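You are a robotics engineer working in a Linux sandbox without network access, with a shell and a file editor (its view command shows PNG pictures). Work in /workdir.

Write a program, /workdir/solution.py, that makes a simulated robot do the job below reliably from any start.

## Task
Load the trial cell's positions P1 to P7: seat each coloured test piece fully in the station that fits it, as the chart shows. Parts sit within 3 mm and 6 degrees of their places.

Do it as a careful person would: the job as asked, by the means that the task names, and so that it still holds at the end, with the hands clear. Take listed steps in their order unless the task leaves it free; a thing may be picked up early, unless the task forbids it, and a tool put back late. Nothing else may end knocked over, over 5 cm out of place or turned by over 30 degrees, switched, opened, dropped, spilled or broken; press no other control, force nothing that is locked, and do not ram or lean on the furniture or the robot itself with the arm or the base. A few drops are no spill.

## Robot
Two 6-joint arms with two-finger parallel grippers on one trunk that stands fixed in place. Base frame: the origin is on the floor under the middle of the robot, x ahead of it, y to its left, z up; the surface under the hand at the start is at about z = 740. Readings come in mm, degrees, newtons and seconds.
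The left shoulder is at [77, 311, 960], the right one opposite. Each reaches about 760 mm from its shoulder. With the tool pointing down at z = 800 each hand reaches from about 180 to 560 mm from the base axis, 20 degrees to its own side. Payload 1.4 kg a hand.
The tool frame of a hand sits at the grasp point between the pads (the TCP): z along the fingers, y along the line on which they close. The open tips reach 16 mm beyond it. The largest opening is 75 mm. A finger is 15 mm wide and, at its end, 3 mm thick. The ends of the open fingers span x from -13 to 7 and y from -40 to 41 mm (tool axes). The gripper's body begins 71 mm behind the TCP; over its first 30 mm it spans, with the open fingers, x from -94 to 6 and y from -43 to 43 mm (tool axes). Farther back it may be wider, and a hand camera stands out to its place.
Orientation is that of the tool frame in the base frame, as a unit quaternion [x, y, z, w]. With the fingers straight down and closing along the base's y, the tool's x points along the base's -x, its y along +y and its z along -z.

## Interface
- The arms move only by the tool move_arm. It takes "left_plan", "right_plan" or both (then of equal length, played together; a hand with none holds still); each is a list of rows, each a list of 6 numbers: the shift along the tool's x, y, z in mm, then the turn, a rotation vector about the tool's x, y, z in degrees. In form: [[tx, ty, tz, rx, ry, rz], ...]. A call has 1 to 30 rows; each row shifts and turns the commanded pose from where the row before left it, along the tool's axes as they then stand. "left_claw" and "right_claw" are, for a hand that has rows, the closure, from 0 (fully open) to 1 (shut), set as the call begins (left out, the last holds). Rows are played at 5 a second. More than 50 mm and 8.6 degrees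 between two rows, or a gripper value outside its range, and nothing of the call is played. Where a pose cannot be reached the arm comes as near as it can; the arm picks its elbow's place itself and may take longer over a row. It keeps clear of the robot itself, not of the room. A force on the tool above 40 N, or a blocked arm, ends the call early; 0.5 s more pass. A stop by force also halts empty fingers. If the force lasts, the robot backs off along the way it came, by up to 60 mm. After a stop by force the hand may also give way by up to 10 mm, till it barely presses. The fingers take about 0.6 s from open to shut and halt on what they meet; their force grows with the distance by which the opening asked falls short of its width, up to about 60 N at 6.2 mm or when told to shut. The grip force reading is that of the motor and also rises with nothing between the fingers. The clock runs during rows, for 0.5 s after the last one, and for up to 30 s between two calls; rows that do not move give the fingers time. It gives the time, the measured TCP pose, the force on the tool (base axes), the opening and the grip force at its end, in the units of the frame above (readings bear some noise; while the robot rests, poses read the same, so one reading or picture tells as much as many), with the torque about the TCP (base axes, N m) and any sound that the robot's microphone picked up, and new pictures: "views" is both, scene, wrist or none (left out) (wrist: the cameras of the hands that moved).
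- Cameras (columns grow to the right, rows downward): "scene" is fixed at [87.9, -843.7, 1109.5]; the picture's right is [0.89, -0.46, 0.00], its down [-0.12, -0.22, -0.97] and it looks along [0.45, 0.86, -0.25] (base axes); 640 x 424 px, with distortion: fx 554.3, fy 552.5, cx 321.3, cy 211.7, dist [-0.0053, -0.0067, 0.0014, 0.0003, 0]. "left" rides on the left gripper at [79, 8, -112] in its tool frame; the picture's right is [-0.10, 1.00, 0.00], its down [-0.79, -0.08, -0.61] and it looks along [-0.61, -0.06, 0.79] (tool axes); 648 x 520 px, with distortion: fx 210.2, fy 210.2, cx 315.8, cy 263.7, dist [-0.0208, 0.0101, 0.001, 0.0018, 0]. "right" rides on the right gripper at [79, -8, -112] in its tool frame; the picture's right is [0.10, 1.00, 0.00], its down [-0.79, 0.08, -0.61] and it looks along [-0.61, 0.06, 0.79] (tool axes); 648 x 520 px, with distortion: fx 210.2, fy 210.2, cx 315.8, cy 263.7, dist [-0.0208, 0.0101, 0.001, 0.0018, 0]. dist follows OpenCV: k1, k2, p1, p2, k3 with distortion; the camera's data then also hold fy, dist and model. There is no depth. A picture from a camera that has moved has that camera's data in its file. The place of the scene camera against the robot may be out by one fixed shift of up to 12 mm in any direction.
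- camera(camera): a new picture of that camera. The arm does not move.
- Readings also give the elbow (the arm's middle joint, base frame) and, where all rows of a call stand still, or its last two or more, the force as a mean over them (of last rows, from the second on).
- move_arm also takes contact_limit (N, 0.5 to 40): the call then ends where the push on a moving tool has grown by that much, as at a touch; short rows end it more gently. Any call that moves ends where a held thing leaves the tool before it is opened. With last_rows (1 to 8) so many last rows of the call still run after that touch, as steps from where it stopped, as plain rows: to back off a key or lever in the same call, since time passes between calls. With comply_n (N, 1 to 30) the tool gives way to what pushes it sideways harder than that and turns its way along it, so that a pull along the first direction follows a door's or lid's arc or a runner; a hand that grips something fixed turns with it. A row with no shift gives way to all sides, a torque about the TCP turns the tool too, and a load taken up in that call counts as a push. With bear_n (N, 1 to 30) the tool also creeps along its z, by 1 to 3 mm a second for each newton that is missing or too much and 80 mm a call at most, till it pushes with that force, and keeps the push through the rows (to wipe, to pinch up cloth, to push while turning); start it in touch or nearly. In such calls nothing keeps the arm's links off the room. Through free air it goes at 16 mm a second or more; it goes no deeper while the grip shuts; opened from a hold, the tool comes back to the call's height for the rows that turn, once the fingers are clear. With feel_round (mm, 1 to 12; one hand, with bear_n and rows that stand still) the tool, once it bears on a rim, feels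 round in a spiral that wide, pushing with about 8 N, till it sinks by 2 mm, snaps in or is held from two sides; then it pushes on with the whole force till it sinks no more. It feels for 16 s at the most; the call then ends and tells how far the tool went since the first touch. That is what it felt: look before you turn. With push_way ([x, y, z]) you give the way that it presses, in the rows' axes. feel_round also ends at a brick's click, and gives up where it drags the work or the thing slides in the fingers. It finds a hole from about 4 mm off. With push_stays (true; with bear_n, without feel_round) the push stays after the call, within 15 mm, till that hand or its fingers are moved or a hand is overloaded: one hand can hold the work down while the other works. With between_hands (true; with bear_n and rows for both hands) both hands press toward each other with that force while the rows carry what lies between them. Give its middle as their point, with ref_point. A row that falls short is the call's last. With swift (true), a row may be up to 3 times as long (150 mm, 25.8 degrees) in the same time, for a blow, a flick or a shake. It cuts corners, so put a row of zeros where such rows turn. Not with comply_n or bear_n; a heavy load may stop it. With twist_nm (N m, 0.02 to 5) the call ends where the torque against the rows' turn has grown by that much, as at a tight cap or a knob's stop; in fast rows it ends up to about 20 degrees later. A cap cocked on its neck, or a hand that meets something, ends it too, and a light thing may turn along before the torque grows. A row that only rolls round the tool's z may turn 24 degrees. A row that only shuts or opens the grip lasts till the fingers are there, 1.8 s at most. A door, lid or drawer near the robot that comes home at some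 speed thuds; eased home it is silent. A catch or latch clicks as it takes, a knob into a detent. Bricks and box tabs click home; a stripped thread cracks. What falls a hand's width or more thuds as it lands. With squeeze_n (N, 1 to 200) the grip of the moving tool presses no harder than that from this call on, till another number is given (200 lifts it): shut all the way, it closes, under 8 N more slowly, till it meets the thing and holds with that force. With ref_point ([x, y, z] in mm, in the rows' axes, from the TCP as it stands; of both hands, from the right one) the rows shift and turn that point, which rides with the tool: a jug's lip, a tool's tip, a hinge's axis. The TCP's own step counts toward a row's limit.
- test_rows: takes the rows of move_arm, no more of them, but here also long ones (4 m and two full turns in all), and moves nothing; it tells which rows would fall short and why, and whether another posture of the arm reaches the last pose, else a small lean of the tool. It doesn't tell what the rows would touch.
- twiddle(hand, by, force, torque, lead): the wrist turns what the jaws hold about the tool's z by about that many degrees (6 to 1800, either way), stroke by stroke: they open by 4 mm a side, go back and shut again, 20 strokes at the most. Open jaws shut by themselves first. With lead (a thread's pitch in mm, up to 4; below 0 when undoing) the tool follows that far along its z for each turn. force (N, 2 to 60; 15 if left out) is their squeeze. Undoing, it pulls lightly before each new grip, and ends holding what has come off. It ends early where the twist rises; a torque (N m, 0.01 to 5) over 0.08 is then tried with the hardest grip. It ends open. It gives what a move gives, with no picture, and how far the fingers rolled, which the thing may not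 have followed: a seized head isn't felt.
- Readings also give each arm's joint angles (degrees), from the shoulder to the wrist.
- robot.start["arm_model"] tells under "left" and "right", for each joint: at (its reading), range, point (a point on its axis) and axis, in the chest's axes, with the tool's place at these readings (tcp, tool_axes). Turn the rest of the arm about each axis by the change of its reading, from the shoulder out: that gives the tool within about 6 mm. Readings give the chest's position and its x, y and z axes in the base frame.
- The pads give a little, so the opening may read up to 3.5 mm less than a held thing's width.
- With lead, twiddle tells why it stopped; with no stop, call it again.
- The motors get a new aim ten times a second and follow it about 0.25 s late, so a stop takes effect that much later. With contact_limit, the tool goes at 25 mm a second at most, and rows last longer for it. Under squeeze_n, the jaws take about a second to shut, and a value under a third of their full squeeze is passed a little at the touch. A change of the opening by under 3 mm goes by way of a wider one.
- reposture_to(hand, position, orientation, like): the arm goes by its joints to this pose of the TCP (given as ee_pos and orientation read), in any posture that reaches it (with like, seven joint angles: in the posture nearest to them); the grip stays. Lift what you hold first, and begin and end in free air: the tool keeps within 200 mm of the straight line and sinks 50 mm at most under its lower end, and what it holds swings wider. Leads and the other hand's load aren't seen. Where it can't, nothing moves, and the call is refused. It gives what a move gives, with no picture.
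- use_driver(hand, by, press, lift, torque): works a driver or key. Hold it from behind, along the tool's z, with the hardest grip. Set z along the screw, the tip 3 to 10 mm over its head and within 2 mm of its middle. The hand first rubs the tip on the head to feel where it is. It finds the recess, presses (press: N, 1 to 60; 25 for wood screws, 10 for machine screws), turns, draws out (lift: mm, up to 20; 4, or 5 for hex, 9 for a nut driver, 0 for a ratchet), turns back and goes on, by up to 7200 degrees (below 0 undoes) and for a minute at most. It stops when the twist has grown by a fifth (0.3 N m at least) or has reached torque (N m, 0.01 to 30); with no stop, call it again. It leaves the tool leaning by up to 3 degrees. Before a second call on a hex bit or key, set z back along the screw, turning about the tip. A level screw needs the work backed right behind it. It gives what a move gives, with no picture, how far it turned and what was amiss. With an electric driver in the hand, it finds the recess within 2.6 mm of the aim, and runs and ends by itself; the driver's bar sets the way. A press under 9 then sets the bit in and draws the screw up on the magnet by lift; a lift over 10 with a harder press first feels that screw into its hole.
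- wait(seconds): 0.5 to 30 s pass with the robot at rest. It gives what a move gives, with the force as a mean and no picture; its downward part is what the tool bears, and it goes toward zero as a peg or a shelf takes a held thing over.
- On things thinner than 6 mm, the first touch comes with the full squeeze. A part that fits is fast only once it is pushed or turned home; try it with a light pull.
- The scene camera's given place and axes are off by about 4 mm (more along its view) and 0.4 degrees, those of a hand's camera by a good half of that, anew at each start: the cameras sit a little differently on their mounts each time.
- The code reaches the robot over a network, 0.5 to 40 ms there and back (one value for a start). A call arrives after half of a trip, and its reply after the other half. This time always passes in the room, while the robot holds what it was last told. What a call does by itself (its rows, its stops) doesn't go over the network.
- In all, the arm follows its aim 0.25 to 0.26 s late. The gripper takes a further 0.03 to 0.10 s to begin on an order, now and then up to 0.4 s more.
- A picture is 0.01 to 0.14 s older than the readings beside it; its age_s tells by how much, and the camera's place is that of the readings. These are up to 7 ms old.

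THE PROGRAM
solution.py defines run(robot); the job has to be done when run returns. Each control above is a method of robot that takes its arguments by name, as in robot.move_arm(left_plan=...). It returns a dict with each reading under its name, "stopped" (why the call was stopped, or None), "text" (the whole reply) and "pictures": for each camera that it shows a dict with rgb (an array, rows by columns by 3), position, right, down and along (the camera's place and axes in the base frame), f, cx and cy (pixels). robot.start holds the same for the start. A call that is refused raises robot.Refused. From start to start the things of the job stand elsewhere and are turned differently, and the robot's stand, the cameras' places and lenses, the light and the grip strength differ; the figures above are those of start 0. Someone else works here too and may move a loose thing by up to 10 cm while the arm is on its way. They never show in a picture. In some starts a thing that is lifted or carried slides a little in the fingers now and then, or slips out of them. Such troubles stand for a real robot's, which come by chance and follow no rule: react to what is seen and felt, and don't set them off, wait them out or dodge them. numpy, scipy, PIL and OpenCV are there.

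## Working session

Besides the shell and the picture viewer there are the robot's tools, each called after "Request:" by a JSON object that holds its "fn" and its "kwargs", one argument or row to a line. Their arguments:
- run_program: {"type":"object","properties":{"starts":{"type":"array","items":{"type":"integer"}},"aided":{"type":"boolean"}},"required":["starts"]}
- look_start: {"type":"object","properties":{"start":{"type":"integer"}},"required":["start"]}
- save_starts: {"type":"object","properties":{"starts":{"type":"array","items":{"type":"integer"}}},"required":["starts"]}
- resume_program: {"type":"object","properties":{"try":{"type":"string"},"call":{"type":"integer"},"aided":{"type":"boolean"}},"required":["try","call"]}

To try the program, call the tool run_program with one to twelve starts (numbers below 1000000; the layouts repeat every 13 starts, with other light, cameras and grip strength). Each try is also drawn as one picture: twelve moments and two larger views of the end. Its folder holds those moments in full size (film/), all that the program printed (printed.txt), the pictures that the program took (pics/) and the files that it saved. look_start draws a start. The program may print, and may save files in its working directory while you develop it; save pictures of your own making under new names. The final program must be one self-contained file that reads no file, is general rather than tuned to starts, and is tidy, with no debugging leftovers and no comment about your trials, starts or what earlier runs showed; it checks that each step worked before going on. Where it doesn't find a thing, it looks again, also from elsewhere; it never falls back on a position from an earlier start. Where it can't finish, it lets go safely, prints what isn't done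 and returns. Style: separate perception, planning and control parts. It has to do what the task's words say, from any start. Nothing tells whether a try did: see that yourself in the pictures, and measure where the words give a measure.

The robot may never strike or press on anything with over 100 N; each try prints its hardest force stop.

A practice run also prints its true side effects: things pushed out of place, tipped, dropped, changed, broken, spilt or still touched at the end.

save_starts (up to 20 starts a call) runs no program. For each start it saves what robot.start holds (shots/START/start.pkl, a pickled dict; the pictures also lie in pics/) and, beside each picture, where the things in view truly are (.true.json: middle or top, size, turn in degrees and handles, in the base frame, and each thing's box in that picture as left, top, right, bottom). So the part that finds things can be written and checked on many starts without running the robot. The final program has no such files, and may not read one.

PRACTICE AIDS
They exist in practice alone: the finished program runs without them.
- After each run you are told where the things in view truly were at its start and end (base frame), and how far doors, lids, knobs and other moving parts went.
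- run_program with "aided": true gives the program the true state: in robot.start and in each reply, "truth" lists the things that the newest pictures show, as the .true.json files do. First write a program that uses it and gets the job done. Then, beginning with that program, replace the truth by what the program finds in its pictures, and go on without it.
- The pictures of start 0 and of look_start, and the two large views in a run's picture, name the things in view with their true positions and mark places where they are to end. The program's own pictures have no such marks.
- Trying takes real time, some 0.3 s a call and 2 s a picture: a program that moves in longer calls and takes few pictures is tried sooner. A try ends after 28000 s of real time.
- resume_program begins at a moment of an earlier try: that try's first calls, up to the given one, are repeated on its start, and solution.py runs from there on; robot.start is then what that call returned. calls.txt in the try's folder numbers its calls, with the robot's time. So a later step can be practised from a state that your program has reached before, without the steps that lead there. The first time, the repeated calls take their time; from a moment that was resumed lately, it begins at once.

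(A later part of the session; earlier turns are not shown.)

Request:
{"fn": "run_program", "kwargs": {
  "starts": [52,53,54,55,56,57,58,59,60,61,62,63]
}}

```text
start 52: the program ran to its end; ended at 721 s after 416 calls; force stops 0; side effects: none; picture: runs/027_start52/film.png
truly, at the start (base frame, mm): round slug middle [585.0, 316.0, 767.0], turned -40.0 degrees; square block middle [574.0, -347.0, 767.0], turned -90.0 degrees; hollow bush middle [561.0, -435.0, 762.0], turned 65.0 degrees; hexagon plug middle [382.0, 240.0, 768.0], turned -179.0 degrees; short shaft middle [471.0, 339.0, 755.0], turned 146.0 degrees; flat key middle [709.0, 290.0, 764.0], turned -170.0 degrees; two-hole link middle [435.0, -307.0, 751.0], turned -2.0 degrees
truly, at the end (base frame, mm): round slug middle [562.0, 165.0, 787.0], turned -58.0 degrees; square block middle [658.0, 110.0, 837.0], turned -60.0 degrees; hollow bush middle [562.0, 55.0, 798.0], turned 112.0 degrees; hexagon plug middle [644.0, 0.0, 851.0], turned 148.0 degrees; short shaft middle [562.0, -56.0, 787.0], turned 110.0 degrees; flat key middle [658.0, -101.0, 823.0], turned 90.0 degrees; two-hole link middle [562.0, -165.0, 791.0], turned 50.0 degrees
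All seven pieces are seated.

start 53: the program ran to its end; ended at 676 s after 378 calls; force stops 0; side effects: none; picture: runs/027_start53/film.png
truly, at the start (base frame, mm): round slug middle [557.0, 193.0, 767.0], turned 4.0 degrees; square block middle [725.0, -440.0, 767.0], turned 15.0 degrees; hollow bush middle [423.0, -309.0, 762.0], turned 12.0 degrees; hexagon plug middle [452.0, 394.0, 768.0], turned 165.0 degrees; short shaft middle [476.0, 228.0, 755.0], turned -179.0 degrees; flat key middle [777.0, 229.0, 764.0], turned -72.0 degrees; two-hole link middle [488.0, -116.0, 751.0], turned -76.0 degrees
truly, at the end (base frame, mm): round slug middle [611.0, 115.0, 787.0], turned 0.0 degrees; square block middle [708.0, 60.0, 837.0], turned 31.0 degrees; hollow bush middle [612.0, 5.0, 798.0], turned 55.0 degrees; hexagon plug middle [694.0, -51.0, 851.0], turned 148.0 degrees; short shaft middle [613.0, -106.0, 787.0], turned 110.0 degrees; flat key middle [708.0, -151.0, 823.0], turned -90.0 degrees; two-hole link middle [612.0, -215.0, 791.0], turned -130.0 degrees
the green bush is not where it was
the jaws did not close on the purple key
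All seven pieces are seated.

start 54: the program ran to its end; ended at 743 s after 432 calls; force stops 0; side effects: none; picture: runs/027_start54/film.png
truly, at the start (base frame, mm): round slug middle [425.0, 162.0, 767.0], turned 18.0 degrees; square block middle [376.0, -229.0, 767.0], turned 96.0 degrees; hollow bush middle [337.0, -498.0, 762.0], turned 68.0 degrees; hexagon plug middle [491.0, 307.0, 768.0], turned -176.0 degrees; short shaft middle [574.0, 280.0, 755.0], turned 149.0 degrees; flat key middle [591.0, 170.0, 764.0], turned 132.0 degrees; two-hole link middle [582.0, -540.0, 751.0], turned -107.0 degrees
truly, at the end (base frame, mm): round slug middle [512.0, 65.0, 787.0], turned 18.0 degrees; square block middle [608.0, 10.0, 837.0], turned 120.0 degrees; hollow bush middle [512.0, -45.0, 798.0], turned 127.0 degrees; hexagon plug middle [594.0, -100.0, 851.0], turned 148.0 degrees; short shaft middle [512.0, -156.0, 787.0], turned 110.0 degrees; flat key middle [608.0, -201.0, 823.0], turned 90.0 degrees; two-hole link middle [511.0, -265.0, 791.0], turned -130.0 degrees
All seven pieces are seated.

start 55: the program ran to its end; ended at 791 s after 467 calls; force stops 0; side effects: none; picture: runs/027_start55/film.png
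truly, at the start (base frame, mm): round slug middle [471.0, 86.0, 767.0], turned 90.0 degrees; square block middle [583.0, -366.0, 767.0], turned 158.0 degrees; hollow bush middle [473.0, -193.0, 762.0], turned 55.0 degrees; hexagon plug middle [517.0, 137.0, 768.0], turned 90.0 degrees; short shaft middle [514.0, 262.0, 755.0], turned -141.0 degrees; flat key middle [413.0, 391.0, 764.0], turned -155.0 degrees; two-hole link middle [495.0, -22.0, 751.0], turned -155.0 degrees
truly, at the end (base frame, mm): round slug middle [612.0, 215.0, 787.0], turned 103.0 degrees; square block middle [708.0, 160.0, 837.0], turned -61.0 degrees; hollow bush middle [612.0, 105.0, 798.0], turned 85.0 degrees; hexagon plug middle [694.0, 50.0, 851.0], turned 90.0 degrees; short shaft middle [612.0, -6.0, 787.0], turned 110.0 degrees; flat key middle [708.0, -51.0, 823.0], turned 90.0 degrees; two-hole link middle [613.0, -115.0, 791.0], turned -130.0 degrees
All seven pieces are seated.

start 56: the program ran to its end; ended at 554 s after 310 calls; force stops 0; side effects: none; picture: runs/027_start56/film.png
truly, at the start (base frame, mm): round slug middle [341.0, -171.0, 767.0], turned 58.0 degrees; square block middle [101.0, -693.0, 767.0], turned -85.0 degrees; hollow bush middle [230.0, -740.0, 762.0], turned -95.0 degrees; hexagon plug middle [655.0, -257.0, 768.0], turned 131.0 degrees; short shaft middle [606.0, -72.0, 755.0], turned -110.0 degrees; flat key middle [558.0, -146.0, 764.0], turned -81.0 degrees; two-hole link middle [104.0, -496.0, 751.0], turned 83.0 degrees
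truly, at the end (base frame, mm): round slug middle [443.0, -351.0, 787.0], turned 25.0 degrees; square block middle [472.0, -458.0, 837.0], turned -15.0 degrees; hollow bush middle [366.0, -429.0, 798.0], turned 110.0 degrees; hexagon plug middle [385.0, -526.0, 851.0], turned 103.0 degrees; short shaft middle [288.0, -506.0, 787.0], turned 65.0 degrees; flat key middle [323.0, -607.0, 823.0], turned -135.0 degrees; two-hole link middle [209.0, -585.0, 791.0], turned 5.0 degrees; position chart middle [541.0, -716.0, 873.0], turned -142.0 degrees
All seven pieces are seated.

start 57: the program ran to its end; ended at 649 s after 370 calls; force stops 0; side effects: none; picture: runs/027_start57/film.png
truly, at the start (base frame, mm): round slug middle [652.0, 311.0, 767.0], turned -98.0 degrees; square block middle [520.0, -314.0, 767.0], turned -32.0 degrees; hollow bush middle [426.0, -277.0, 762.0], turned -148.0 degrees; hexagon plug middle [481.0, 404.0, 768.0], turned 7.0 degrees; short shaft middle [458.0, 327.0, 755.0], turned 96.0 degrees; flat key middle [547.0, 436.0, 764.0], turned 105.0 degrees; two-hole link middle [507.0, -455.0, 751.0], turned -72.0 degrees
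truly, at the end (base frame, mm): round slug middle [513.0, 165.0, 787.0], turned -112.0 degrees; square block middle [608.0, 110.0, 837.0], turned -60.0 degrees; hollow bush middle [512.0, 55.0, 798.0], turned -108.0 degrees; hexagon plug middle [594.0, 0.0, 851.0], turned -32.0 degrees; short shaft middle [511.0, -55.0, 787.0], turned 110.0 degrees; flat key middle [608.0, -101.0, 823.0], turned 89.0 degrees; two-hole link middle [511.0, -165.0, 791.0], turned 50.0 degrees
All seven pieces are seated.

start 58: the program ran to its end; ended at 667 s after 400 calls; force stops 0; side effects: none; picture: runs/027_start58/film.png
truly, at the start (base frame, mm): round slug middle [555.0, 353.0, 767.0], turned 170.0 degrees; square block middle [740.0, -330.0, 767.0], turned -135.0 degrees; hollow bush middle [357.0, -285.0, 762.0], turned -137.0 degrees; hexagon plug middle [529.0, 247.0, 768.0], turned -148.0 degrees; short shaft middle [378.0, 115.0, 755.0], turned -68.0 degrees; flat key middle [608.0, 397.0, 764.0], turned -77.0 degrees; two-hole link middle [581.0, -278.0, 751.0], turned 18.0 degrees
truly, at the end (base frame, mm): round slug middle [562.0, 165.0, 787.0], turned 139.0 degrees; square block middle [658.0, 110.0, 837.0], turned -150.0 degrees; hollow bush middle [562.0, 55.0, 798.0], turned -134.0 degrees; hexagon plug middle [644.0, 0.0, 851.0], turned -148.0 degrees; short shaft middle [562.0, -56.0, 787.0], turned -70.0 degrees; flat key middle [658.0, -101.0, 823.0], turned 90.0 degrees; two-hole link middle [562.0, -165.0, 791.0], turned 50.0 degrees
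All seven pieces are seated.

start 59: the program ran to its end; ended at 730 s after 419 calls; force stops 0; side effects: none; picture: runs/027_start59/film.png
truly, at the start (base frame, mm): round slug middle [486.0, 353.0, 767.0], turned -164.0 degrees; square block middle [511.0, -392.0, 767.0], turned -53.0 degrees; hollow bush middle [665.0, -399.0, 762.0], turned 66.0 degrees; hexagon plug middle [532.0, 205.0, 768.0], turned -66.0 degrees; short shaft middle [397.0, 275.0, 755.0], turned 128.0 degrees; flat key middle [651.0, 186.0, 764.0], turned -93.0 degrees; two-hole link middle [399.0, -211.0, 751.0], turned -152.0 degrees
truly, at the end (base frame, mm): round slug middle [512.0, 65.0, 787.0], turned 164.0 degrees; square block middle [608.0, 10.0, 837.0], turned 30.0 degrees; hollow bush middle [512.0, -46.0, 798.0], turned 97.0 degrees; hexagon plug middle [594.0, -100.0, 851.0], turned -90.0 degrees; short shaft middle [512.0, -156.0, 787.0], turned 110.0 degrees; flat key middle [608.0, -201.0, 823.0], turned 90.0 degrees; two-hole link middle [512.0, -265.0, 791.0], turned -130.0 degrees
All seven pieces are seated.

start 60: the program ran to its end; ended at 746 s after 445 calls; force stops 0; side effects: none; picture: runs/027_start60/film.png
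truly, at the start (base frame, mm): round slug middle [547.0, 204.0, 767.0], turned -27.0 degrees; square block middle [704.0, -349.0, 767.0], turned -56.0 degrees; hollow bush middle [508.0, -494.0, 762.0], turned 100.0 degrees; hexagon plug middle [411.0, 187.0, 768.0], turned 19.0 degrees; short shaft middle [476.0, 348.0, 755.0], turned 157.0 degrees; flat key middle [579.0, 320.0, 764.0], turned -23.0 degrees; two-hole link middle [399.0, -282.0, 751.0], turned -138.0 degrees
truly, at the end (base frame, mm): round slug middle [562.0, 115.0, 787.0], turned -20.0 degrees; square block middle [658.0, 60.0, 837.0], turned -61.0 degrees; hollow bush middle [563.0, 5.0, 798.0], turned 147.0 degrees; hexagon plug middle [644.0, -50.0, 851.0], turned 33.0 degrees; short shaft middle [562.0, -106.0, 787.0], turned 111.0 degrees; flat key middle [658.0, -151.0, 823.0], turned -90.0 degrees; two-hole link middle [562.0, -215.0, 791.0], turned -130.0 degrees
All seven pieces are seated.

start 61: the program ran to its end; ended at 926 s after 541 calls; force stops 0; side effects: none; picture: runs/027_start61/film.png
truly, at the start (base frame, mm): round slug middle [459.0, 203.0, 767.0], turned -150.0 degrees; square block middle [547.0, -393.0, 767.0], turned 150.0 degrees; hollow bush middle [457.0, -376.0, 762.0], turned 74.0 degrees; hexagon plug middle [610.0, 205.0, 768.0], turned -119.0 degrees; short shaft middle [409.0, -13.0, 755.0], turned 93.0 degrees; flat key middle [450.0, 270.0, 764.0], turned 157.0 degrees; two-hole link middle [624.0, -506.0, 751.0], turned -179.0 degrees
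truly, at the end (base frame, mm): round slug middle [511.0, 115.0, 787.0], turned -122.0 degrees; square block middle [608.0, 60.0, 837.0], turned -150.0 degrees; hollow bush middle [512.0, 5.0, 798.0], turned 125.0 degrees; hexagon plug middle [594.0, -50.0, 851.0], turned -90.0 degrees; short shaft middle [512.0, -106.0, 787.0], turned -70.0 degrees; flat key middle [608.0, -151.0, 823.0], turned 90.0 degrees; two-hole link middle [512.0, -215.0, 791.0], turned -130.0 degrees
the purple key does not go into its station
All seven pieces are seated.

start 62: the program ran to its end; ended at 611 s after 352 calls; force stops 0; side effects: none; picture: runs/027_start62/film.png
truly, at the start (base frame, mm): round slug middle [541.0, 295.0, 767.0], turned -56.0 degrees; square block middle [613.0, -246.0, 767.0], turned -100.0 degrees; hollow bush middle [517.0, -279.0, 762.0], turned 48.0 degrees; hexagon plug middle [538.0, 359.0, 768.0], turned -118.0 degrees; short shaft middle [588.0, 446.0, 755.0], turned -121.0 degrees; flat key middle [405.0, 362.0, 764.0], turned -93.0 degrees; two-hole link middle [458.0, -385.0, 751.0], turned 71.0 degrees
truly, at the end (base frame, mm): round slug middle [511.0, 165.0, 787.0], turned -29.0 degrees; square block middle [608.0, 110.0, 837.0], turned -151.0 degrees; hollow bush middle [512.0, 55.0, 798.0], turned 90.0 degrees; hexagon plug middle [594.0, 0.0, 851.0], turned -148.0 degrees; short shaft middle [512.0, -56.0, 787.0], turned 110.0 degrees; flat key middle [608.0, -101.0, 823.0], turned -90.0 degrees; two-hole link middle [512.0, -165.0, 791.0], turned 50.0 degrees
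All seven pieces are seated.

start 63: the program ran to its end; ended at 616 s after 359 calls; force stops 0; side effects: none; picture: runs/027_start63/film.png
truly, at the start (base frame, mm): round slug middle [483.0, 390.0, 767.0], turned 81.0 degrees; square block middle [541.0, -323.0, 767.0], turned 163.0 degrees; hollow bush middle [330.0, -305.0, 762.0], turned -84.0 degrees; hexagon plug middle [326.0, 297.0, 768.0], turned -62.0 degrees; short shaft middle [403.0, 300.0, 755.0], turned -11.0 degrees; flat key middle [348.0, 151.0, 764.0], turned -8.0 degrees; two-hole link middle [356.0, 73.0, 751.0], turned 97.0 degrees
truly, at the end (base frame, mm): round slug middle [511.0, 265.0, 787.0], turned 65.0 degrees; square block middle [608.0, 210.0, 837.0], turned -60.0 degrees; hollow bush middle [512.0, 155.0, 798.0], turned -40.0 degrees; hexagon plug middle [594.0, 100.0, 851.0], turned -90.0 degrees; short shaft middle [511.0, 46.0, 787.0], turned -70.0 degrees; flat key middle [608.0, -1.0, 823.0], turned 90.0 degrees; two-hole link middle [512.0, -65.0, 791.0], turned 50.0 degrees
All seven pieces are seated.
```

```bash
cd /workdir; python3 dev/sm.py 027
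```

```text
== 027_start52
  72 slug l l20 w34+24 c0.2 hp G32.4 uu L-2 7 1 1 in(-1.1 0.2 0.9)  Ssl.91(-0.5)
 140 block r l65 w28+24 c3.9 hp G27.2 uu L1 3 0 in(-0.8 -0.2 0.9)  Sbl.97(0.6)
 210 bush r l40 w34+24 c0.9 hp G32.8 uu L-2 16 2 0 in(-0.5 -0.1 0.1)  Sbu.94(0.1)
 276 plug l l35 w26+24 c0.7 hp G25.3 uuu L-2 6 1 0 in(-0.3 0.3 0.5)  Spl.82(-0.2)
 348 shaft l l50 w30+24 c6.9 hp G29.1 uuu L-1 7 -0 in(0.3 -0.0 0.2)  Ssh.95(0.7 r7 0.1]) Ssh.95(-0.1 r7 -0.4]) Ssh.93(0.1 r6 0.8])
 428 shaft l l50 w30+24 c7.7  Ssh.96(0.7 r7 0.1])hp G29.4 uu L-2 8 0 in(-0.7 0.1 0.2)  Ssh.97(0.6 r1 0.4])
 486 key l l50 w16+24 c9.9 RELAY hp G15.2 u L-0 -0
 539 key r l50 w44+24 c2.9 hp G43.6 uuuu L0 2 1 1 in(-0.5 -1.1 1.2)  Ske.94(0.9)
 631 link r l15 w24+24 c3.8 hp G23.0 uuu L-3 4 0 in(-0.4 0.4 0.4)  Sli.89(-0.2) Ssl.92(-0.8) Sbl.92(1.5) Sbu.76(-0.5) Spl.82(0.3) Ssh.96(-0.1 r1 0.9]) Ske.90(0.3) Sli.86(0.2)
All seven pieces are seated.

== 027_start53
  77 slug l l30 w34+24 c0.4 hp G32.1 uu L3 10 1 in(-1.0 0.4 0.7)  Ssl.85(-0.5)
 126 block r l65 w28+24 c11.2 hpp G27.5 uuu L1 5 -0 in(-0.8 -0.2 0.8)  Sbl.96(0.7)
 212 bush r l40 w34+24 c1.0 
   !!220.0 MISHAP the green bush is not where it was
      S-
 230 bush r l40 w34+24 c0.9 hp G33.3 uu L-7 12 -0 in(-1.1 -0.6 -0.0)  Sbu.93(0.0)
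 286 plug l l45 w26+24 c2.0 h~p G25.5 uu L-2 4 0 in(0.4 0.9 0.8)  Spl.73(0.0)
 357 shaft l l45 w30+24 c17.4 h~p G28.7 u L-1 7 -0 in(-0.0 0.3 0.4)  Ssh.93(0.3 r-0 0.8])
 414 key l l60 w44+12 c23.4 RELAY h
   !!434.3 NOTE creep [ 0.   0.1  1.2 -1.8  0.1  0.1]
     p G15.3 
   !!439.7 MISHAP the jaws did not close on the purple key
      S-
 456 key l l65 w16+24 c14.3 RELAY hp G15.1 u L-0 -0
 522 key r l55 w44+24 c2.8 hp G43.4 uu L-1 2 0 in(-0.7 -0.2 0.8)  Ske.95(1.1)
 580 link r l30 w24+24 c4.3 hp G23.5 uu L-4 4 0 in(0.4 -0.4 0.3)  Sli.90(-0.0) Ssl.83(-1.0) Sbl.88(1.2) Sbu.72(-0.2) Ssh.97(0.2 r-0 0.9]) Sli.82(0.4) Spl.90(-0.1) Ske.93(1.1)
the green bush is not where it was
the jaws did not close on the purple key
All seven pieces are seated.

== 027_start54
  84 slug l l15 w34+24 c0.0 hp G32.4 uuu L-4 3 0? in(-0.3 -0.2 0.2)  Ssl.85(-0.4)
 145 block r l45 w28+24 c1.3 hp G27.4 u L-2 4 0? in(-0.2 0.6 1.2)  Sbl.87(1.0)
 213 bush r l20 w34+24 c0.1 hp G33.3 ??u?u L1 21 7 -0? in(-0.5 -0.4 0.0)  Sbu.88(-0.4)
 291 plug l l35 w26+24 c0.7 hp G25.3 ?uuu L1 10 1? in(0.4 0.9 0.6)  Spl.73(-0.2)
 363 shaft l l45 w30+24 c5.6 hp G29.1 u
   !!415.8 NOTE creep [ 0.1 -0.1 -1.1  1.2  1.  -0. ]
     uuuu L-1 9 0 in(-1.3 0.3 0.3)  Ssh.90(0.6 r-8 -0.2]) Ssh.91(0.4 r-8 1.2]) Ssh.90(0.5 r-8 0.7])
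 471 shaft l l50 w30+24 c9.7  Ssh.95(0.3 r-7 -0.3])hp G29.1 uu L-1 9 0 in(-0.1 0.1 0.2)  Ssh.92(0.8 r3 ])
 526 key l l35 w16+24 c6.8 RELAY hp G15.2 u L-1 -3
 581 key r l30 w44+24 c2.0 hp G43.4 uu L-1 2 1 1 in(-0.2 0.1 1.1)  Ske.90(1.2)
 655 link r l30 w64+11 c13.0 h~p G63.4 uu L0 10 1 in(-0.3 1.1 0.6)  Sli.84(-0.1) Ssl.90(-0.7) Sbl.89(1.4) S- Sbu.92(-0.9) Spl.91(-0.1) Ssh.93(-0.3 r2 0.8]) Sli.77(-0.6) Ske.94(1.2)
All seven pieces are seated.

== 027_start55
  78 slug l l30 w34+24 c0.4 hp G33.3 uu L0 10 1 1 in(-0.3 0.1 0.8)  Ssl.92(0.5)
 134 block r l20 w28+24 c11.7 RELAY hp G27.6 u L2 2
 192 block l l60 w38+12 c7.5 hp G37.1 uu L-1 16 16 in(-0.5 0.6 16.5) uu L-0 16 16 in(0.2 -0.2 17.1) uu L-2 4 0 in(-1.3 1.3 0.7)  Sbl.87(1.1)
 291 bush l l50 w34+24 c1.6 hp G32.9 uu L-3 15 1 -0 in(-0.1 -0.2 0.1)  Sbu.89(-0.1)
 356 plug l l40 w26+24 c0.9 hp G25.5 uu L-2 4 0 in(0.2 0.3 0.6)  Spl.80(-0.1)
 410 shaft l l55 w30+24 c11.5 hp G29.1 
   !!447.1 NOTE astray [ 0.3  0.2  1.7 -0.4  0.1  0.3]
     u
   !!458.9 NOTE creep [ 0.1 -0.6  1.1 -0.2  0.5  0. ]
     u
   !!464.5 NOTE creep [-0.   0.4 -1.   0.7 -0.6  0. ]
     uu L1 12 0 in(0.0 0.0 0.5)  Ssh.96(0.5 r4 0.1])
 480 key l l10 w16+24 c20.7 RELAY hp G15.8 uu L-0 -0
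 533 key r l65 w46+12 c16.9 hp G45.2 uu L-0 14 14 in(-0.4 -0.4 13.5) uuu L0 14 14 in(-0.8 -0.1 14.0) uuu L1 14 14 in(-0.9 -0.0 14.0) uu L2 15 15 in(-2.5 1.5 15.6) uu L-0 2 1 1 in(-0.2 0.3 0.8)  Ske.87(1.2)
 685 link r l40 w24+24 c3.8 hp G23.3 uu L1 7 1 1 in(-0.3 -0.1 0.5)  Sli.88(-0.0) Ssl.95(0.6) Sbl.92(1.2) Sbu.80(-0.2) Spl.70(-0.1) Ssh.95(-0.0 r5 0.1]) Sli.91(0.5) Ssh.93(0.1 r5 -0.5]) Ssh.89(0.2 r4 -0.6]) Ske.94(1.6)
All seven pieces are seated.

== 027_start56
  65 slug r l10 w34+24 c0.0 hp G32.5 uu L-2 8 0 in(0.1 0.2 0.6)  Ssl.99(0.3)
 130 block r l10 w28+24 c0.0 hp G27.3 uu L-0 7 2 1 in(-1.0 0.1 1.9)  Sbl.00(1.3)
 187 bush r l15 w34+24 c1.1 hp G33.2 uuu L-1 23 17 8 0 in(-0.9 0.4 -0.7)  Sbu.91(0.3)
 259 plug r l35 w26+24 c0.7 ~~h~p G25.5 ~uu L-1 10 4 0 in(-0.1 -0.2 0.5)  Spl.93(0.3)
 322 shaft r l40 w30+24 c7.4 
   !!331.0 NOTE astray [ 0.2 -0.9  1.7 -1.   0.   0. ]
     ~
   !!335.0 NOTE astray [-0.   0.   1.7 -0.5  0.1 -0. ]
     ~h~p G29.3 ~uu L0 16 9 4 1 1 in(-0.9 -0.3 0.2)  Ssh.94(0.1 r0 0.4])
 398 key r l15 w44+24 c1.3 ~~h~p G43.3 ~uu L-2 7 1 1 in(-0.2 -0.7 1.4)  Ske.95(0.6)
 473 link r l30 w24+24 c4.0 hp G23.7 uuu L-1 12 5 1 0 in(-0.7 -0.1 -0.4)  Sli.00(-0.5) Ssl.96(0.6) Sbl.98(0.7) Sbu.87(-2.5) Spl.91(0.4) S- Ske.82(0.5) Ssh.91(-0.5 r1 0.2]) Sli.94(0.1)
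All seven pieces are seated.

== 027_start57
  76 slug l l40 w34+24 c0.9 hp G33.0 u L-1 11 1 1 in(0.1 0.3 1.1)  Ssl.89(0.7)
 149 block r l55 w28+24 c2.8 hp G27.5 u
   !!202.7 NOTE creep [-0.  -0.   0.9 -0.8  0.3 -0. ]
     uuuu L1 2 0 in(0.1 -0.3 1.0)  Sbl.92(0.9)
 241 bush r l30 w34+24 c0.4 hp G33.1 u L-2 15 3 0 in(-0.2 -0.4 0.2)  Sbu.91(-0.4)
 295 plug l l25 w26+24 c0.3 hp G25.4 uuuu L-2 4 0 in(-0.3 -0.0 0.1)  Spl.75(0.6)
 369 shaft l l35 w30+24 c5.8 hp G28.9 uuu L-0 8 -0 in(-0.9 -0.3 0.4)  Ssh.94(0.3 r0 0.2])
 433 key l l60 w44+24 c3.2 hp G43.3 uu L-2 13 13 in(-0.6 -0.7 13.0) uu L-0 13 12 13 in(-0.3 -0.5 13.1) uuu L1 13 0 in(-0.6 -0.6 0.7)  Ske.94(1.2)
 547 link r l5 w24+24 c3.7 ~~h~p G23.6 ~?uuu L-3 1 0 in(-0.4 0.1 0.2)  Sli.93(-0.9) Ssl.89(1.9) Sbl.92(1.1) Sbu.69(0.1) Spl.81(1.7) Ssh.98(0.4 r0 0.3]) Ske.93(0.2) Sli.86(0.1)
All seven pieces are seated.

== 027_start58
  78 slug l l20 w34+24 c0.1 hp G33.1 uuu L-0 6 1 in(-0.3 0.2 0.8)  Ssl.94(-0.2)
 140 block r l65 w28+24 c12.4 hp G27.1 
   !!158.6 NOTE astray [-0.   0.6 -1.8  1.2 -0.1 -0. ]
     uuu L0 17 2 1 in(-0.6 -0.3 0.9)  Sbl.98(0.8)
 226 bush r l40 w34+24 c1.0 hp G32.6 uu L-2 14 1 0 in(-0.4 -0.2 0.1)  Sbu.90(-0.2)
 292 plug l l30 w26+24 c0.5 hp G25.4 
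   !!334.5 NOTE astray [ 0.2  0.2 -2.2  1.3  0.1  0.3]
     ?uu
   !!350.2 NOTE creep [ 0.1  0.1 -2.3  1.9  0.4  0. ]
     ?uuu?u?u L-1 11 1 in(-0.3 -0.1 0.3)  Spl.77(-0.2)
 386 shaft l l45 w30+24 c5.9 hpp G29.1 uu L-5 2 1 in(-0.2 0.2 0.7)  Ssh.95(0.9 r3 0.4])
 453 key l l25 w44+24 c8.0 RELAY hp G43.5 [slid -2 -0 -3 0 13 -0]uu L3 3
 506 key r l55 w44+24 c3.3 hp G43.7 uu L-1 1 2 in(-0.6 -0.6 0.8)  Ske.95(0.8)
 575 link r l25 w24+24 c3.7 hp G23.1 uuu L1 12 1 1 in(-0.3 0.2 0.7)  Sli.90(-0.4) Ssl.93(-0.5) Sbl.88(1.4) Sbu.74(-0.3) Spl.81(0.6) Ssh.94(-0.3 r1 0.7]) Ske.92(5.1) Sli.82(0.2) Ske.92(1.1)
All seven pieces are seated.

== 027_start59
  83 slug l l15 w34+24 c0.0 hp G32.1 uu L0 10 1 0? in(-0.3 0.4 0.5)  Ssl.86(-0.3)
 152 block r l50 w28+24 c1.9 hp G27.4 [slid 2 0 1 -0 3 0]u[slid 2 0 5 -0 0 0]u[slid -2 0 -2 -0 -4 -0]uu L1 7 1 1 in(-0.2 0.5 1.5)  Sbl.91(1.1)
 227 bush r l40 w34+24 c0.9 hp G32.9 uu L1 23 12 1 in(-0.8 -0.4 0.6)  Sbu.90(-0.6)
 325 plug l l35 w26+24 c0.7 hpp G25.4 
   !!364.6 NOTE astray [ 0.  -0.1 -2.2  1.6 -0.2  0.2]
     uuu L-1 6 0? in(-0.2 -0.2 0.3)  Spl.69(-0.3)
 406 shaft l l50 w30+24 c6.7 ~hp G29.1 ~uu L-3 3 0 in(1.2 0.4 0.2)  Ssh.95(0.6 r5 ]) Ssh.93(0.1 r5 -0.2]) Ssh.94(0.1 r4 0.5])
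 498 key l l35 w44+24 c8.4 RELAY ~~hp G43.6 ~[slid 5 -0 8 0 -3 -0]u L0 -1
 571 key r l35 w44+24 c2.4 hp G43.5 uu L-0 3 2 2 in(-0.6 -0.4 1.4)  Ske.92(1.0)
 643 link r l5 w24+24 c3.7 hp G23.6 [slid 0 -0 2 -0 -0 0]uu L-4 6 1 1 in(-0.2 0.3 0.6)  Sli.95(-0.3) Ssl.89(-0.6) Sbl.87(1.3) Sbu.79(-0.1) Spl.97(-0.5) Ssh.92(-0.2 r3 0.3]) Ske.89(0.8) Sli.87(-0.1)
All seven pieces are seated.

== 027_start60
  82 slug l l20 w34+24 c0.1 hp G32.8 u L1 8 0 in(-0.6 0.2 0.7)  Ssl.93(-0.2)
 126 block r l60 w28+24 c3.9 hpp G27.3 uuu L-0 16 16 in(-0.3 -0.1 15.7) uu L-2 2 1 in(-0.5 0.2 0.8)  Sbl.98(0.7)
 231 bush r l35 w34+24 c0.6 hp G33.0 uu L-0 19 2 0 in(-0.3 -0.0 0.2)  Sbu.91(0.1)
 309 plug l l35 w26+24 c0.7 hp G25.2 uuuu L-1 4 1 1 in(-0.3 -0.1 0.4)  Spl.79(-0.2)
 384 shaft l l45 w30+24 c6.4 hp G29.0 uu L1 9 -0 in(-0.4 0.4 0.2)  Ssh.97(0.6 r-7 -0.1]) Ssh.91(0.3 r-8 -0.5]) Ssh.93(0.5 r-8 ])
 466 shaft l l50 w30+24 c12.4 
   !!482.2 NOTE astray [ 0.   1.5  1.9 -0.2  0.   0. ]
      Ssh.97(0.4 r-7 -0.2])hp G28.8 uu L0 7 0 in(-0.8 -0.4 0.4)  Ssh.97(0.6 r1 0.5])
 530 key l l15 w16+24 c7.1 RELAY hp G15.2 u L1 1
 582 key r l50 w44+24 c2.9 hp G43.1 uu L2 4 2 2 in(-0.7 -1.5 1.4)  Ske.91(0.9)
 655 link r l20 w24+24 c3.8 h~p G23.2 uu L0 8 1 1 in(-0.5 0.1 0.7)  Sli.90(-0.2) Ssl.94(-0.8) Sbl.91(1.6) Sbu.77(-0.2) Spl.95(-0.4) Ssh.97(0.5 r0 0.5]) Sli.83(0.6) Ske.92(0.8)
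All seven pieces are seated.

== 027_start61
  78 slug l l10 w34+24 c0.1 hp G32.2 uu L-0 8 -0 in(-0.3 0.4 -0.3)  Ssl.90(-0.6)
 144 block r l50 w28+24 c2.2 hp G27.3 uu L1 6 2 2 in(-0.9 -0.3 1.8)  Sbl.94(1.2)
 213 bush r l25 w34+24 c0.2 hp G33.0 u L1 21 9 0 in(-0.8 -0.5 0.1)  Sbu.90(-0.2)
 281 plug l l45 w26+24 c2.2 hp G25.2 uu L-1 8 1 1 in(0.3 0.7 0.7)  Spl.84(0.1)
 342 shaft r l6 w30+24 c12.4 hp G30.0 ??u L0 13 5 1 1 in(0.5 -0.3 0.9)  Ssh.85(0.7 r-14 0.3]) Ssh.89(0.2 r-15 -0.7]) Ssh.88(0.5 r-16 0.4])
 435 shaft r l29 w30+24 c16.5  Ssh.93(0.5 r-17 0.5])hp G29.5 uu L-1 9 0 in(0.7 -0.6 0.7)  Ssh.88(0.1 r-1 -0.1])
 487 key r l60 w44+24 c3.2 ~~h~p G44.8 ~uuuu L1 16 16 in(-1.7 3.6 16.4) uuuu L1 16 16 in(-0.8 4.8 16.5) u L1 17 16 16 in(-1.8 3.9 16.3) uu L1 16 16 in(-1.7 5.8 16.6) uu L1 15 15 in(-0.5 2.1 15.8) uuu L1 16 16 15 in(-2.0 4.7 16.4) uuu L1 16 16 16 in(-0.3 5.5 16.5) uu L2 16 16 in(-3.3 4.4 16.3) uu L2 17 17 in(-1.7 1.0 17.2) uu L1 16 16 in(-1.5 6.9 16.7) 
   !!724.8 MISHAP the purple key does not go into its station
     ~~u L0 1 S-
 769 key r l35 w44+24 c2.5 ~~h~p G43.1 ~[slid 2 0 4 -0 -2 -0]u L-0 5 2 2 in(-0.4 -0.0 1.5)  Ske.94(0.8)
 833 link r l35 w24+24 c3.9 hp G23.2 [slid 2 0 2 -0 -1 -0]uu L0 12 4 0 in(0.0 -0.3 0.3)  Sli.89(-0.1) Ssl.89(0.6) Sbl.92(1.5) Sbu.73(-0.4) Spl.85(1.2) Ssh.93(-0.1 r0 0.2]) Ske.95(-0.0) Sli.87(0.6)
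the purple key does not go into its station
All seven pieces are seated.

== 027_start62
  74 slug l l10 w34+24 c0.1 hp G32.3 u L1 10 0 in(-0.7 0.2 0.2)  Ssl.90(-0.7)
 128 block r l60 w28+24 c8.3 hp G27.6 
   !!172.4 NOTE astray [ 0.1 -0.3 -2.2  2.   0.1  0. ]
     uu L0 16 16 in(-0.1 -0.3 16.1) uu L-1 4 1 1 in(-0.4 0.4 0.9)  Sbl.98(0.7)
 226 bush r l30 w34+24 c0.6 
 230 bush r l30 w34+24 c0.6 hp G33.0 ?u?u L-4 16 4 0 in(-0.0 0.1 0.2)  Sbu.89(0.0)
 292 plug l l20 w26+24 c0.1 hp G25.1 u L0 7 0 in(0.3 0.4 0.2)  Spl.86(1.6)
 357 shaft l l30 w30+24 c4.8 ~~h~p G29.6 ~uuuu L0 12 0 in(-0.9 -0.5 0.1)  Ssh.96(0.8 r0 0.2])
 439 key l l55 w44+24 c3.1 hp G43.4 uuuu L-1 2 1 in(-0.1 -0.2 1.1)  Ske.95(1.2)
 517 link r l10 w24+24 c4.0 ~~h~p G23.3 ~uuu L0 9 1 in(-0.4 0.5 0.5)  Sli.95(-0.1) Ssl.89(0.2) Sbl.93(1.0) Sbu.72(-0.3) Spl.81(0.6) Ssh.92(0.1 r1 0.2]) Ske.85(1.2) Sli.81(0.8)
All seven pieces are seated.

== 027_start63
  73 slug l l10 w34+24 c0.0 hp G32.9 uu L1 11 2 1 1 in(-1.2 0.2 1.1)  Ssl.87(-0.5)
 127 block r l10 w28+24 c5.1 RELAY hp G27.2 ?u L2 2
 192 block l l35 w28+24 c1.1 hp G27.5 uu L1 7 1 1 in(-0.1 0.3 1.4)  Sbl.96(1.5)
 253 bush l l50 w34+24 c1.6 ~~h~p G33.3 ~u L-2 18 8 -0 in(-0.7 0.1 -0.2)  Sbu.89(-0.2)
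 317 plug l l10 w26+24 c0.0 hp G25.3 uuu L1 12 1 1? in(0.4 1.0 0.7)  Spl.83(-0.5)
 387 shaft l l25 w30+24 c4.5 hp G29.2 uu L-2 9 1 1 in(-0.6 -0.2 0.3)  Ssh.92(-0.2 r1 -0.1])
 442 key l l40 w44+24 c2.8 hp G43.6 uu L-2 1 in(-0.4 -0.4 1.3)  Ske.94(1.2)
 502 link r l10 w24+24 c3.6 hp G23.6 u
   !!554.7 NOTE creep [ 0.  -0.1 -1.   1.2 -0.1 -0. ]
     uuu L-4 4 1 in(-0.5 -0.0 0.3)  Sli.91(-0.1) Ssl.86(-1.1) Sbl.89(1.2) Sbu.67(-0.9) Spl.73(-0.2) Ssh.95(-0.6 r0 0.3]) Ske.94(0.8) Sli.78(-0.1)
All seven pieces are seated.
```

```bash
cd /workdir && ls && wc -l src/*.py
```

```text
dev
pics
runs
shots
solution.py
src
src_015
src_018
src_021
src_022pre
src_023
src_027
src_v1
start0
v
   235 src/10_geometry.py
   359 src/20_models.py
   622 src/30_vision.py
   203 src/35_observer.py
   455 src/40_planning.py
   172 src/50_control.py
   283 src/55_hand.py
   244 src/60_job.py
  2573 total
```

```bash
cd /workdir && cat src/60_job.py
```

```text
# ============================================================================================= job

SEATED, SQUARE = 2.2, 4.5   # height over its seat and turn from it up to which a piece counts as home
ATTEMPTS = 6
SEARCH_SLANTS = (0, 25, -25) * 5


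class Job:
    def __init__(self, robot):
        self.robot = robot
        arms = {hand: Arm(robot, hand) for hand in SIDES}
        self.observer = Observer(robot.start, arms)
        self.places = self.observer.places
        self.planner = Planner(self.observer.calibration, self.places)
        self.hands = {hand: Hand(arm, self.observer, self.planner) for hand, arm in arms.items()}

    def seated(self, piece):
        if piece not in self.places or not piece.in_station(self.places[piece]):
            return False
        off = piece.off_seat(self.places[piece])
        return off[Z] < SEATED and norm(off[3:]) < SQUARE

    @property
    def loose(self):
        return [piece for piece in PIECES if not self.seated(piece)]

    def use(self, name):
        """Hands the work to one arm; the other one goes out of its way."""
        if any(hand.piece for hand in self.hands.values()):
            raise Mishap("a hand still holds a piece")
        self.hands[other_hand(name)].park()
        return self.hands[name]

    # ---- looking

    def scene_view(self):
        return self.observer.scene_view(self.robot.camera(camera="scene")["pictures"]["scene"])

    def look_at(self, name, target, distance, turn=0., lean=20.):
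        """A view of a point from one hand, or None if the arm cannot get one."""
        tool = self.planner.viewpoint(name, target, distance, turn, lean)
        if tool is None:
            return None
        hand = self.use(name)
        hand.travel(tool, 50.)
        hand.arm.open(FULL_OPENING)
        return hand.look()

    def look_near(self, target, distance, turn=0., lean=20.):
        """A view of a point from the nearest hand that can get one, or None."""
        views = (self.look_at(name, target, distance, turn, lean) for name in self.planner.nearest_first(target))
        return next(filter(None, views), None)

    def survey(self):
        """Finds the cell, calibrates each arm on it and notes where the pieces stand."""
        pictures = self.robot.start["pictures"]
        self.observer.guess_cell([self.observer.view(name, picture) for name, picture in pictures.items()])
        for name in SIDES:
            self.observer.hand_view(name, pictures[name])
        for name, side in SIDES.items():
            for target, turn, lean in (((110, 0, 0), 0, 35), ((-40, 150 * side, 0), 50 * side, 10),
                                       ((30, 330 * side, 0), -40 * side, 25)):
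                view = self.attempt(self.look_at, name, target, 220, turn, lean)
                if view and self.observer.knows(name):
                    self.observer.take_note(view, PIECES, anywhere=True)
        self.planner.hands = [name for name in SIDES if self.observer.knows(name)]
        dbg("surveyed", self)

    def views_for(self, piece, slant):
        """Views in which a lost piece may show: where it was last, then the whole table."""
        hint = self.observer.hints.get(piece)
        places = [] if hint is None else [((*hint[:2], 0), 120, turn) for turn in (0, 45, -45)]
        places += [((x, y, 0), 200, 0) for y in (0, 250, -250, 480, -480) for x in (30, -180)]
        for count, (target, distance, turn) in enumerate(places):
            yield self.attempt(self.look_near, target, distance, turn + slant)
            if count == 0:
                yield self.scene_view()

    def plainly_seen(self, piece):
        """Whether a piece is known to be home, or to lie on the open table with nothing to lean on."""
        return self.seated(piece) or (piece in self.places and off_plate(self.places[piece][:3, 3]) > 45)

    def examine(self, piece, place, slant):
        """Looks at a place from three sides, as a piece may lie there in any way."""
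        views = []
        for turn, lean in ((0, 0), (50, 25), (-50, 25)):
            view = self.attempt(self.look_near, (*place[:2], 10), 110, turn + slant, lean)
            if view:
                views.append(view)
                self.observer.look_for(view, piece)
            if self.plainly_seen(piece):
                return
        self.observer.locate(views, piece, place)

    def search(self, piece, slant):
        examined = []
        for view in filter(None, self.views_for(piece, slant)):
            self.observer.look_for(view, piece)
            for place in [self.places[piece][:3, 3]] if piece in self.places else self.observer.glimpses(view, piece):
                if not self.plainly_seen(piece) and all(norm(place - other) > 40 for other in examined):
                    examined.append(place)
                    self.examine(piece, place, slant)
                if piece in self.places:
                    return
        raise Mishap(f"the {piece.name} is nowhere to be seen")

    def neighbours(self, piece):
        """The other loose pieces near a piece, the nearest first."""
        gaps = {other: norm(self.places[other][:3, 3] - self.places[piece][:3, 3]) for other in self.places
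                if other is not piece and not other.in_station(self.places[other])}
        return [other for other in sorted(gaps, key=gaps.get) if gaps[other] < 200]

    def scout(self, piece):
        """Takes a closer look at the pieces round a piece, if any was seen only from afar."""
        sightings = self.observer.sightings
        for other in self.neighbours(piece):
            if other in sightings and sightings[other].grain > 1.35:
                view = self.look_near(self.places[other][:3, 3], 110)
                if view:
                    self.observer.take_note(view, [piece, *self.neighbours(piece)])

    def confirm(self, piece, views=()):
        """Looks at a piece in its station, from one side after another, till it is seen to be home."""
        self.observer.forget(piece)
        further = (self.look_near(piece.seat[:3, 3], 90, turn, 45) for turn in (25, -25))
        for view in filter(None, chain(views, further)):
            if self.observer.check_station(view, piece) and self.seated(piece):
                return

    def inspect(self):
        """Looks over the loaded stations once more."""
        doubtful = [piece for piece in PIECES if self.seated(piece)]
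        for piece in doubtful[1::3]:
            view = self.look_near(piece.seat[:3, 3], 130) if piece in doubtful else None
            if view:
                doubtful = [other for other in doubtful if view.grain(other.seat) > 1.4
                            or not (self.observer.check_station(view, other) and self.seated(other))]
        for piece in doubtful:
            self.confirm(piece)

    # ---- handling

    def approach(self, piece, planning, plan):
        """Brings a hand over a piece, wherever that has got to meanwhile; returns the plan for it."""
        for _ in range(ATTEMPTS):
            if plan is None:
                raise Mishap(f"no grip reaches the {piece.name} where it now is")
            dbg("plan", self, piece, plan)
            hand, planned = self.use(plan.hand), self.places[piece]
            hand.travel(moved(plan.tool, HOVER * way_out(plan.tool, plan.upward)))
            hand.arm.open(plan.pinch.opening)
            view = hand.look()
            self.observer.take_note(view, self.neighbours(piece))
            sighting = self.observer.find_again(view, piece)
            if sighting is None:
                self.observer.forget(piece)
                raise Mishap(f"the {piece.name} is not where it was")
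            self.observer.note(piece, sighting)
            change = sighting.pose @ inv(piece.like(planned, sighting.pose))
            adapted = change @ plan.tool
            if norm(adapted[:3, 3] - plan.tool[:3, 3]) < 10 and norm(vector_of(change)[3:]) < 8:
                room, plan.tool = self.planner.grasp_room(plan, piece), adapted
                if self.planner.grasp_room(plan, piece) > min(room - 1, LEAST_CLEARANCE - .5):
                    return plan
            plan = planning(piece)
        raise Mishap(f"the {piece.name} does not stay put")

    def transfer(self, piece, planning, plan):
        """One pick and place, with a look at where the piece has ended."""
        plan = self.approach(piece, planning, plan)
        hand = self.hands[plan.hand]
        hand.pick(piece, plan)
        if plan.goal is None:
            hand.insert()
            self.confirm(piece, [hand.look()])
        else:
            hand.put_down(plan.goal)
            self.observer.take_note(hand.look(), [piece])

    def advance(self, piece):
        """Does the next thing that brings a piece nearer to its seat; tells whether there was one."""
        self.scout(piece)
        plan = self.planner.plan_transfer(piece)
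        blocker = self.planner.blocker_of(piece, plan, self.neighbours(piece))
        dbg("blocker", blocker)
        if blocker:
            self.transfer(blocker, self.planner.plan_shift, self.planner.plan_shift(blocker))
        elif plan:
            self.transfer(piece, self.planner.plan_transfer, plan)
        else:
            print(f"no grip reaches the {piece.name}")
        dbg("NOTE no grip" if not (blocker or plan) else "blocker", None)
        return bool(blocker or plan)

    def free_hands(self):
        """Draws both hands into free air; a piece that is still held is set down on the table."""
        for hand in self.hands.values():
            hand.back_off()
        for hand in self.hands.values():
            if hand.piece is not None:
                hand.put_down()

    def attempt(self, step, *arguments):
        """The result of a step; after a mishap the hands are got free and the result is None."""
        for action in (partial(step, *arguments), *[self.free_hands] * 4):
            try:
                return action()
            except (Mishap, self.robot.Refused, ValueError, cv2.error) as mishap:
                dbg("MISHAP", mishap)
                print(mishap)

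    def load(self, piece):
        """Goes on with a piece till it is seated. After a mishap it is looked for anew, from other sides."""
        went_well, dead_ends = True, 0
        for slant in SEARCH_SLANTS:
            if not (went_well and piece in self.places):
                self.observer.forget(piece)
                self.attempt(self.search, piece, slant)
            if self.seated(piece):
                return
            went_well = piece in self.places and self.attempt(self.advance, piece)
            dead_ends += went_well is False
            if dead_ends == 3:
                return

    def run(self):
        self.survey()
        for _ in range(2):
            for piece in self.loose:
                self.load(piece)
            self.attempt(self.inspect)
            if not self.loose:
                break
        for hand in self.hands.values():
            self.attempt(hand.park)
        missing = ", ".join(piece.name for piece in self.loose)
        print(f"Not done: not seated are {missing}." if missing else "All seven pieces are seated.")


def run(robot):
    dbg("start", robot)
    Job(robot).run()
```

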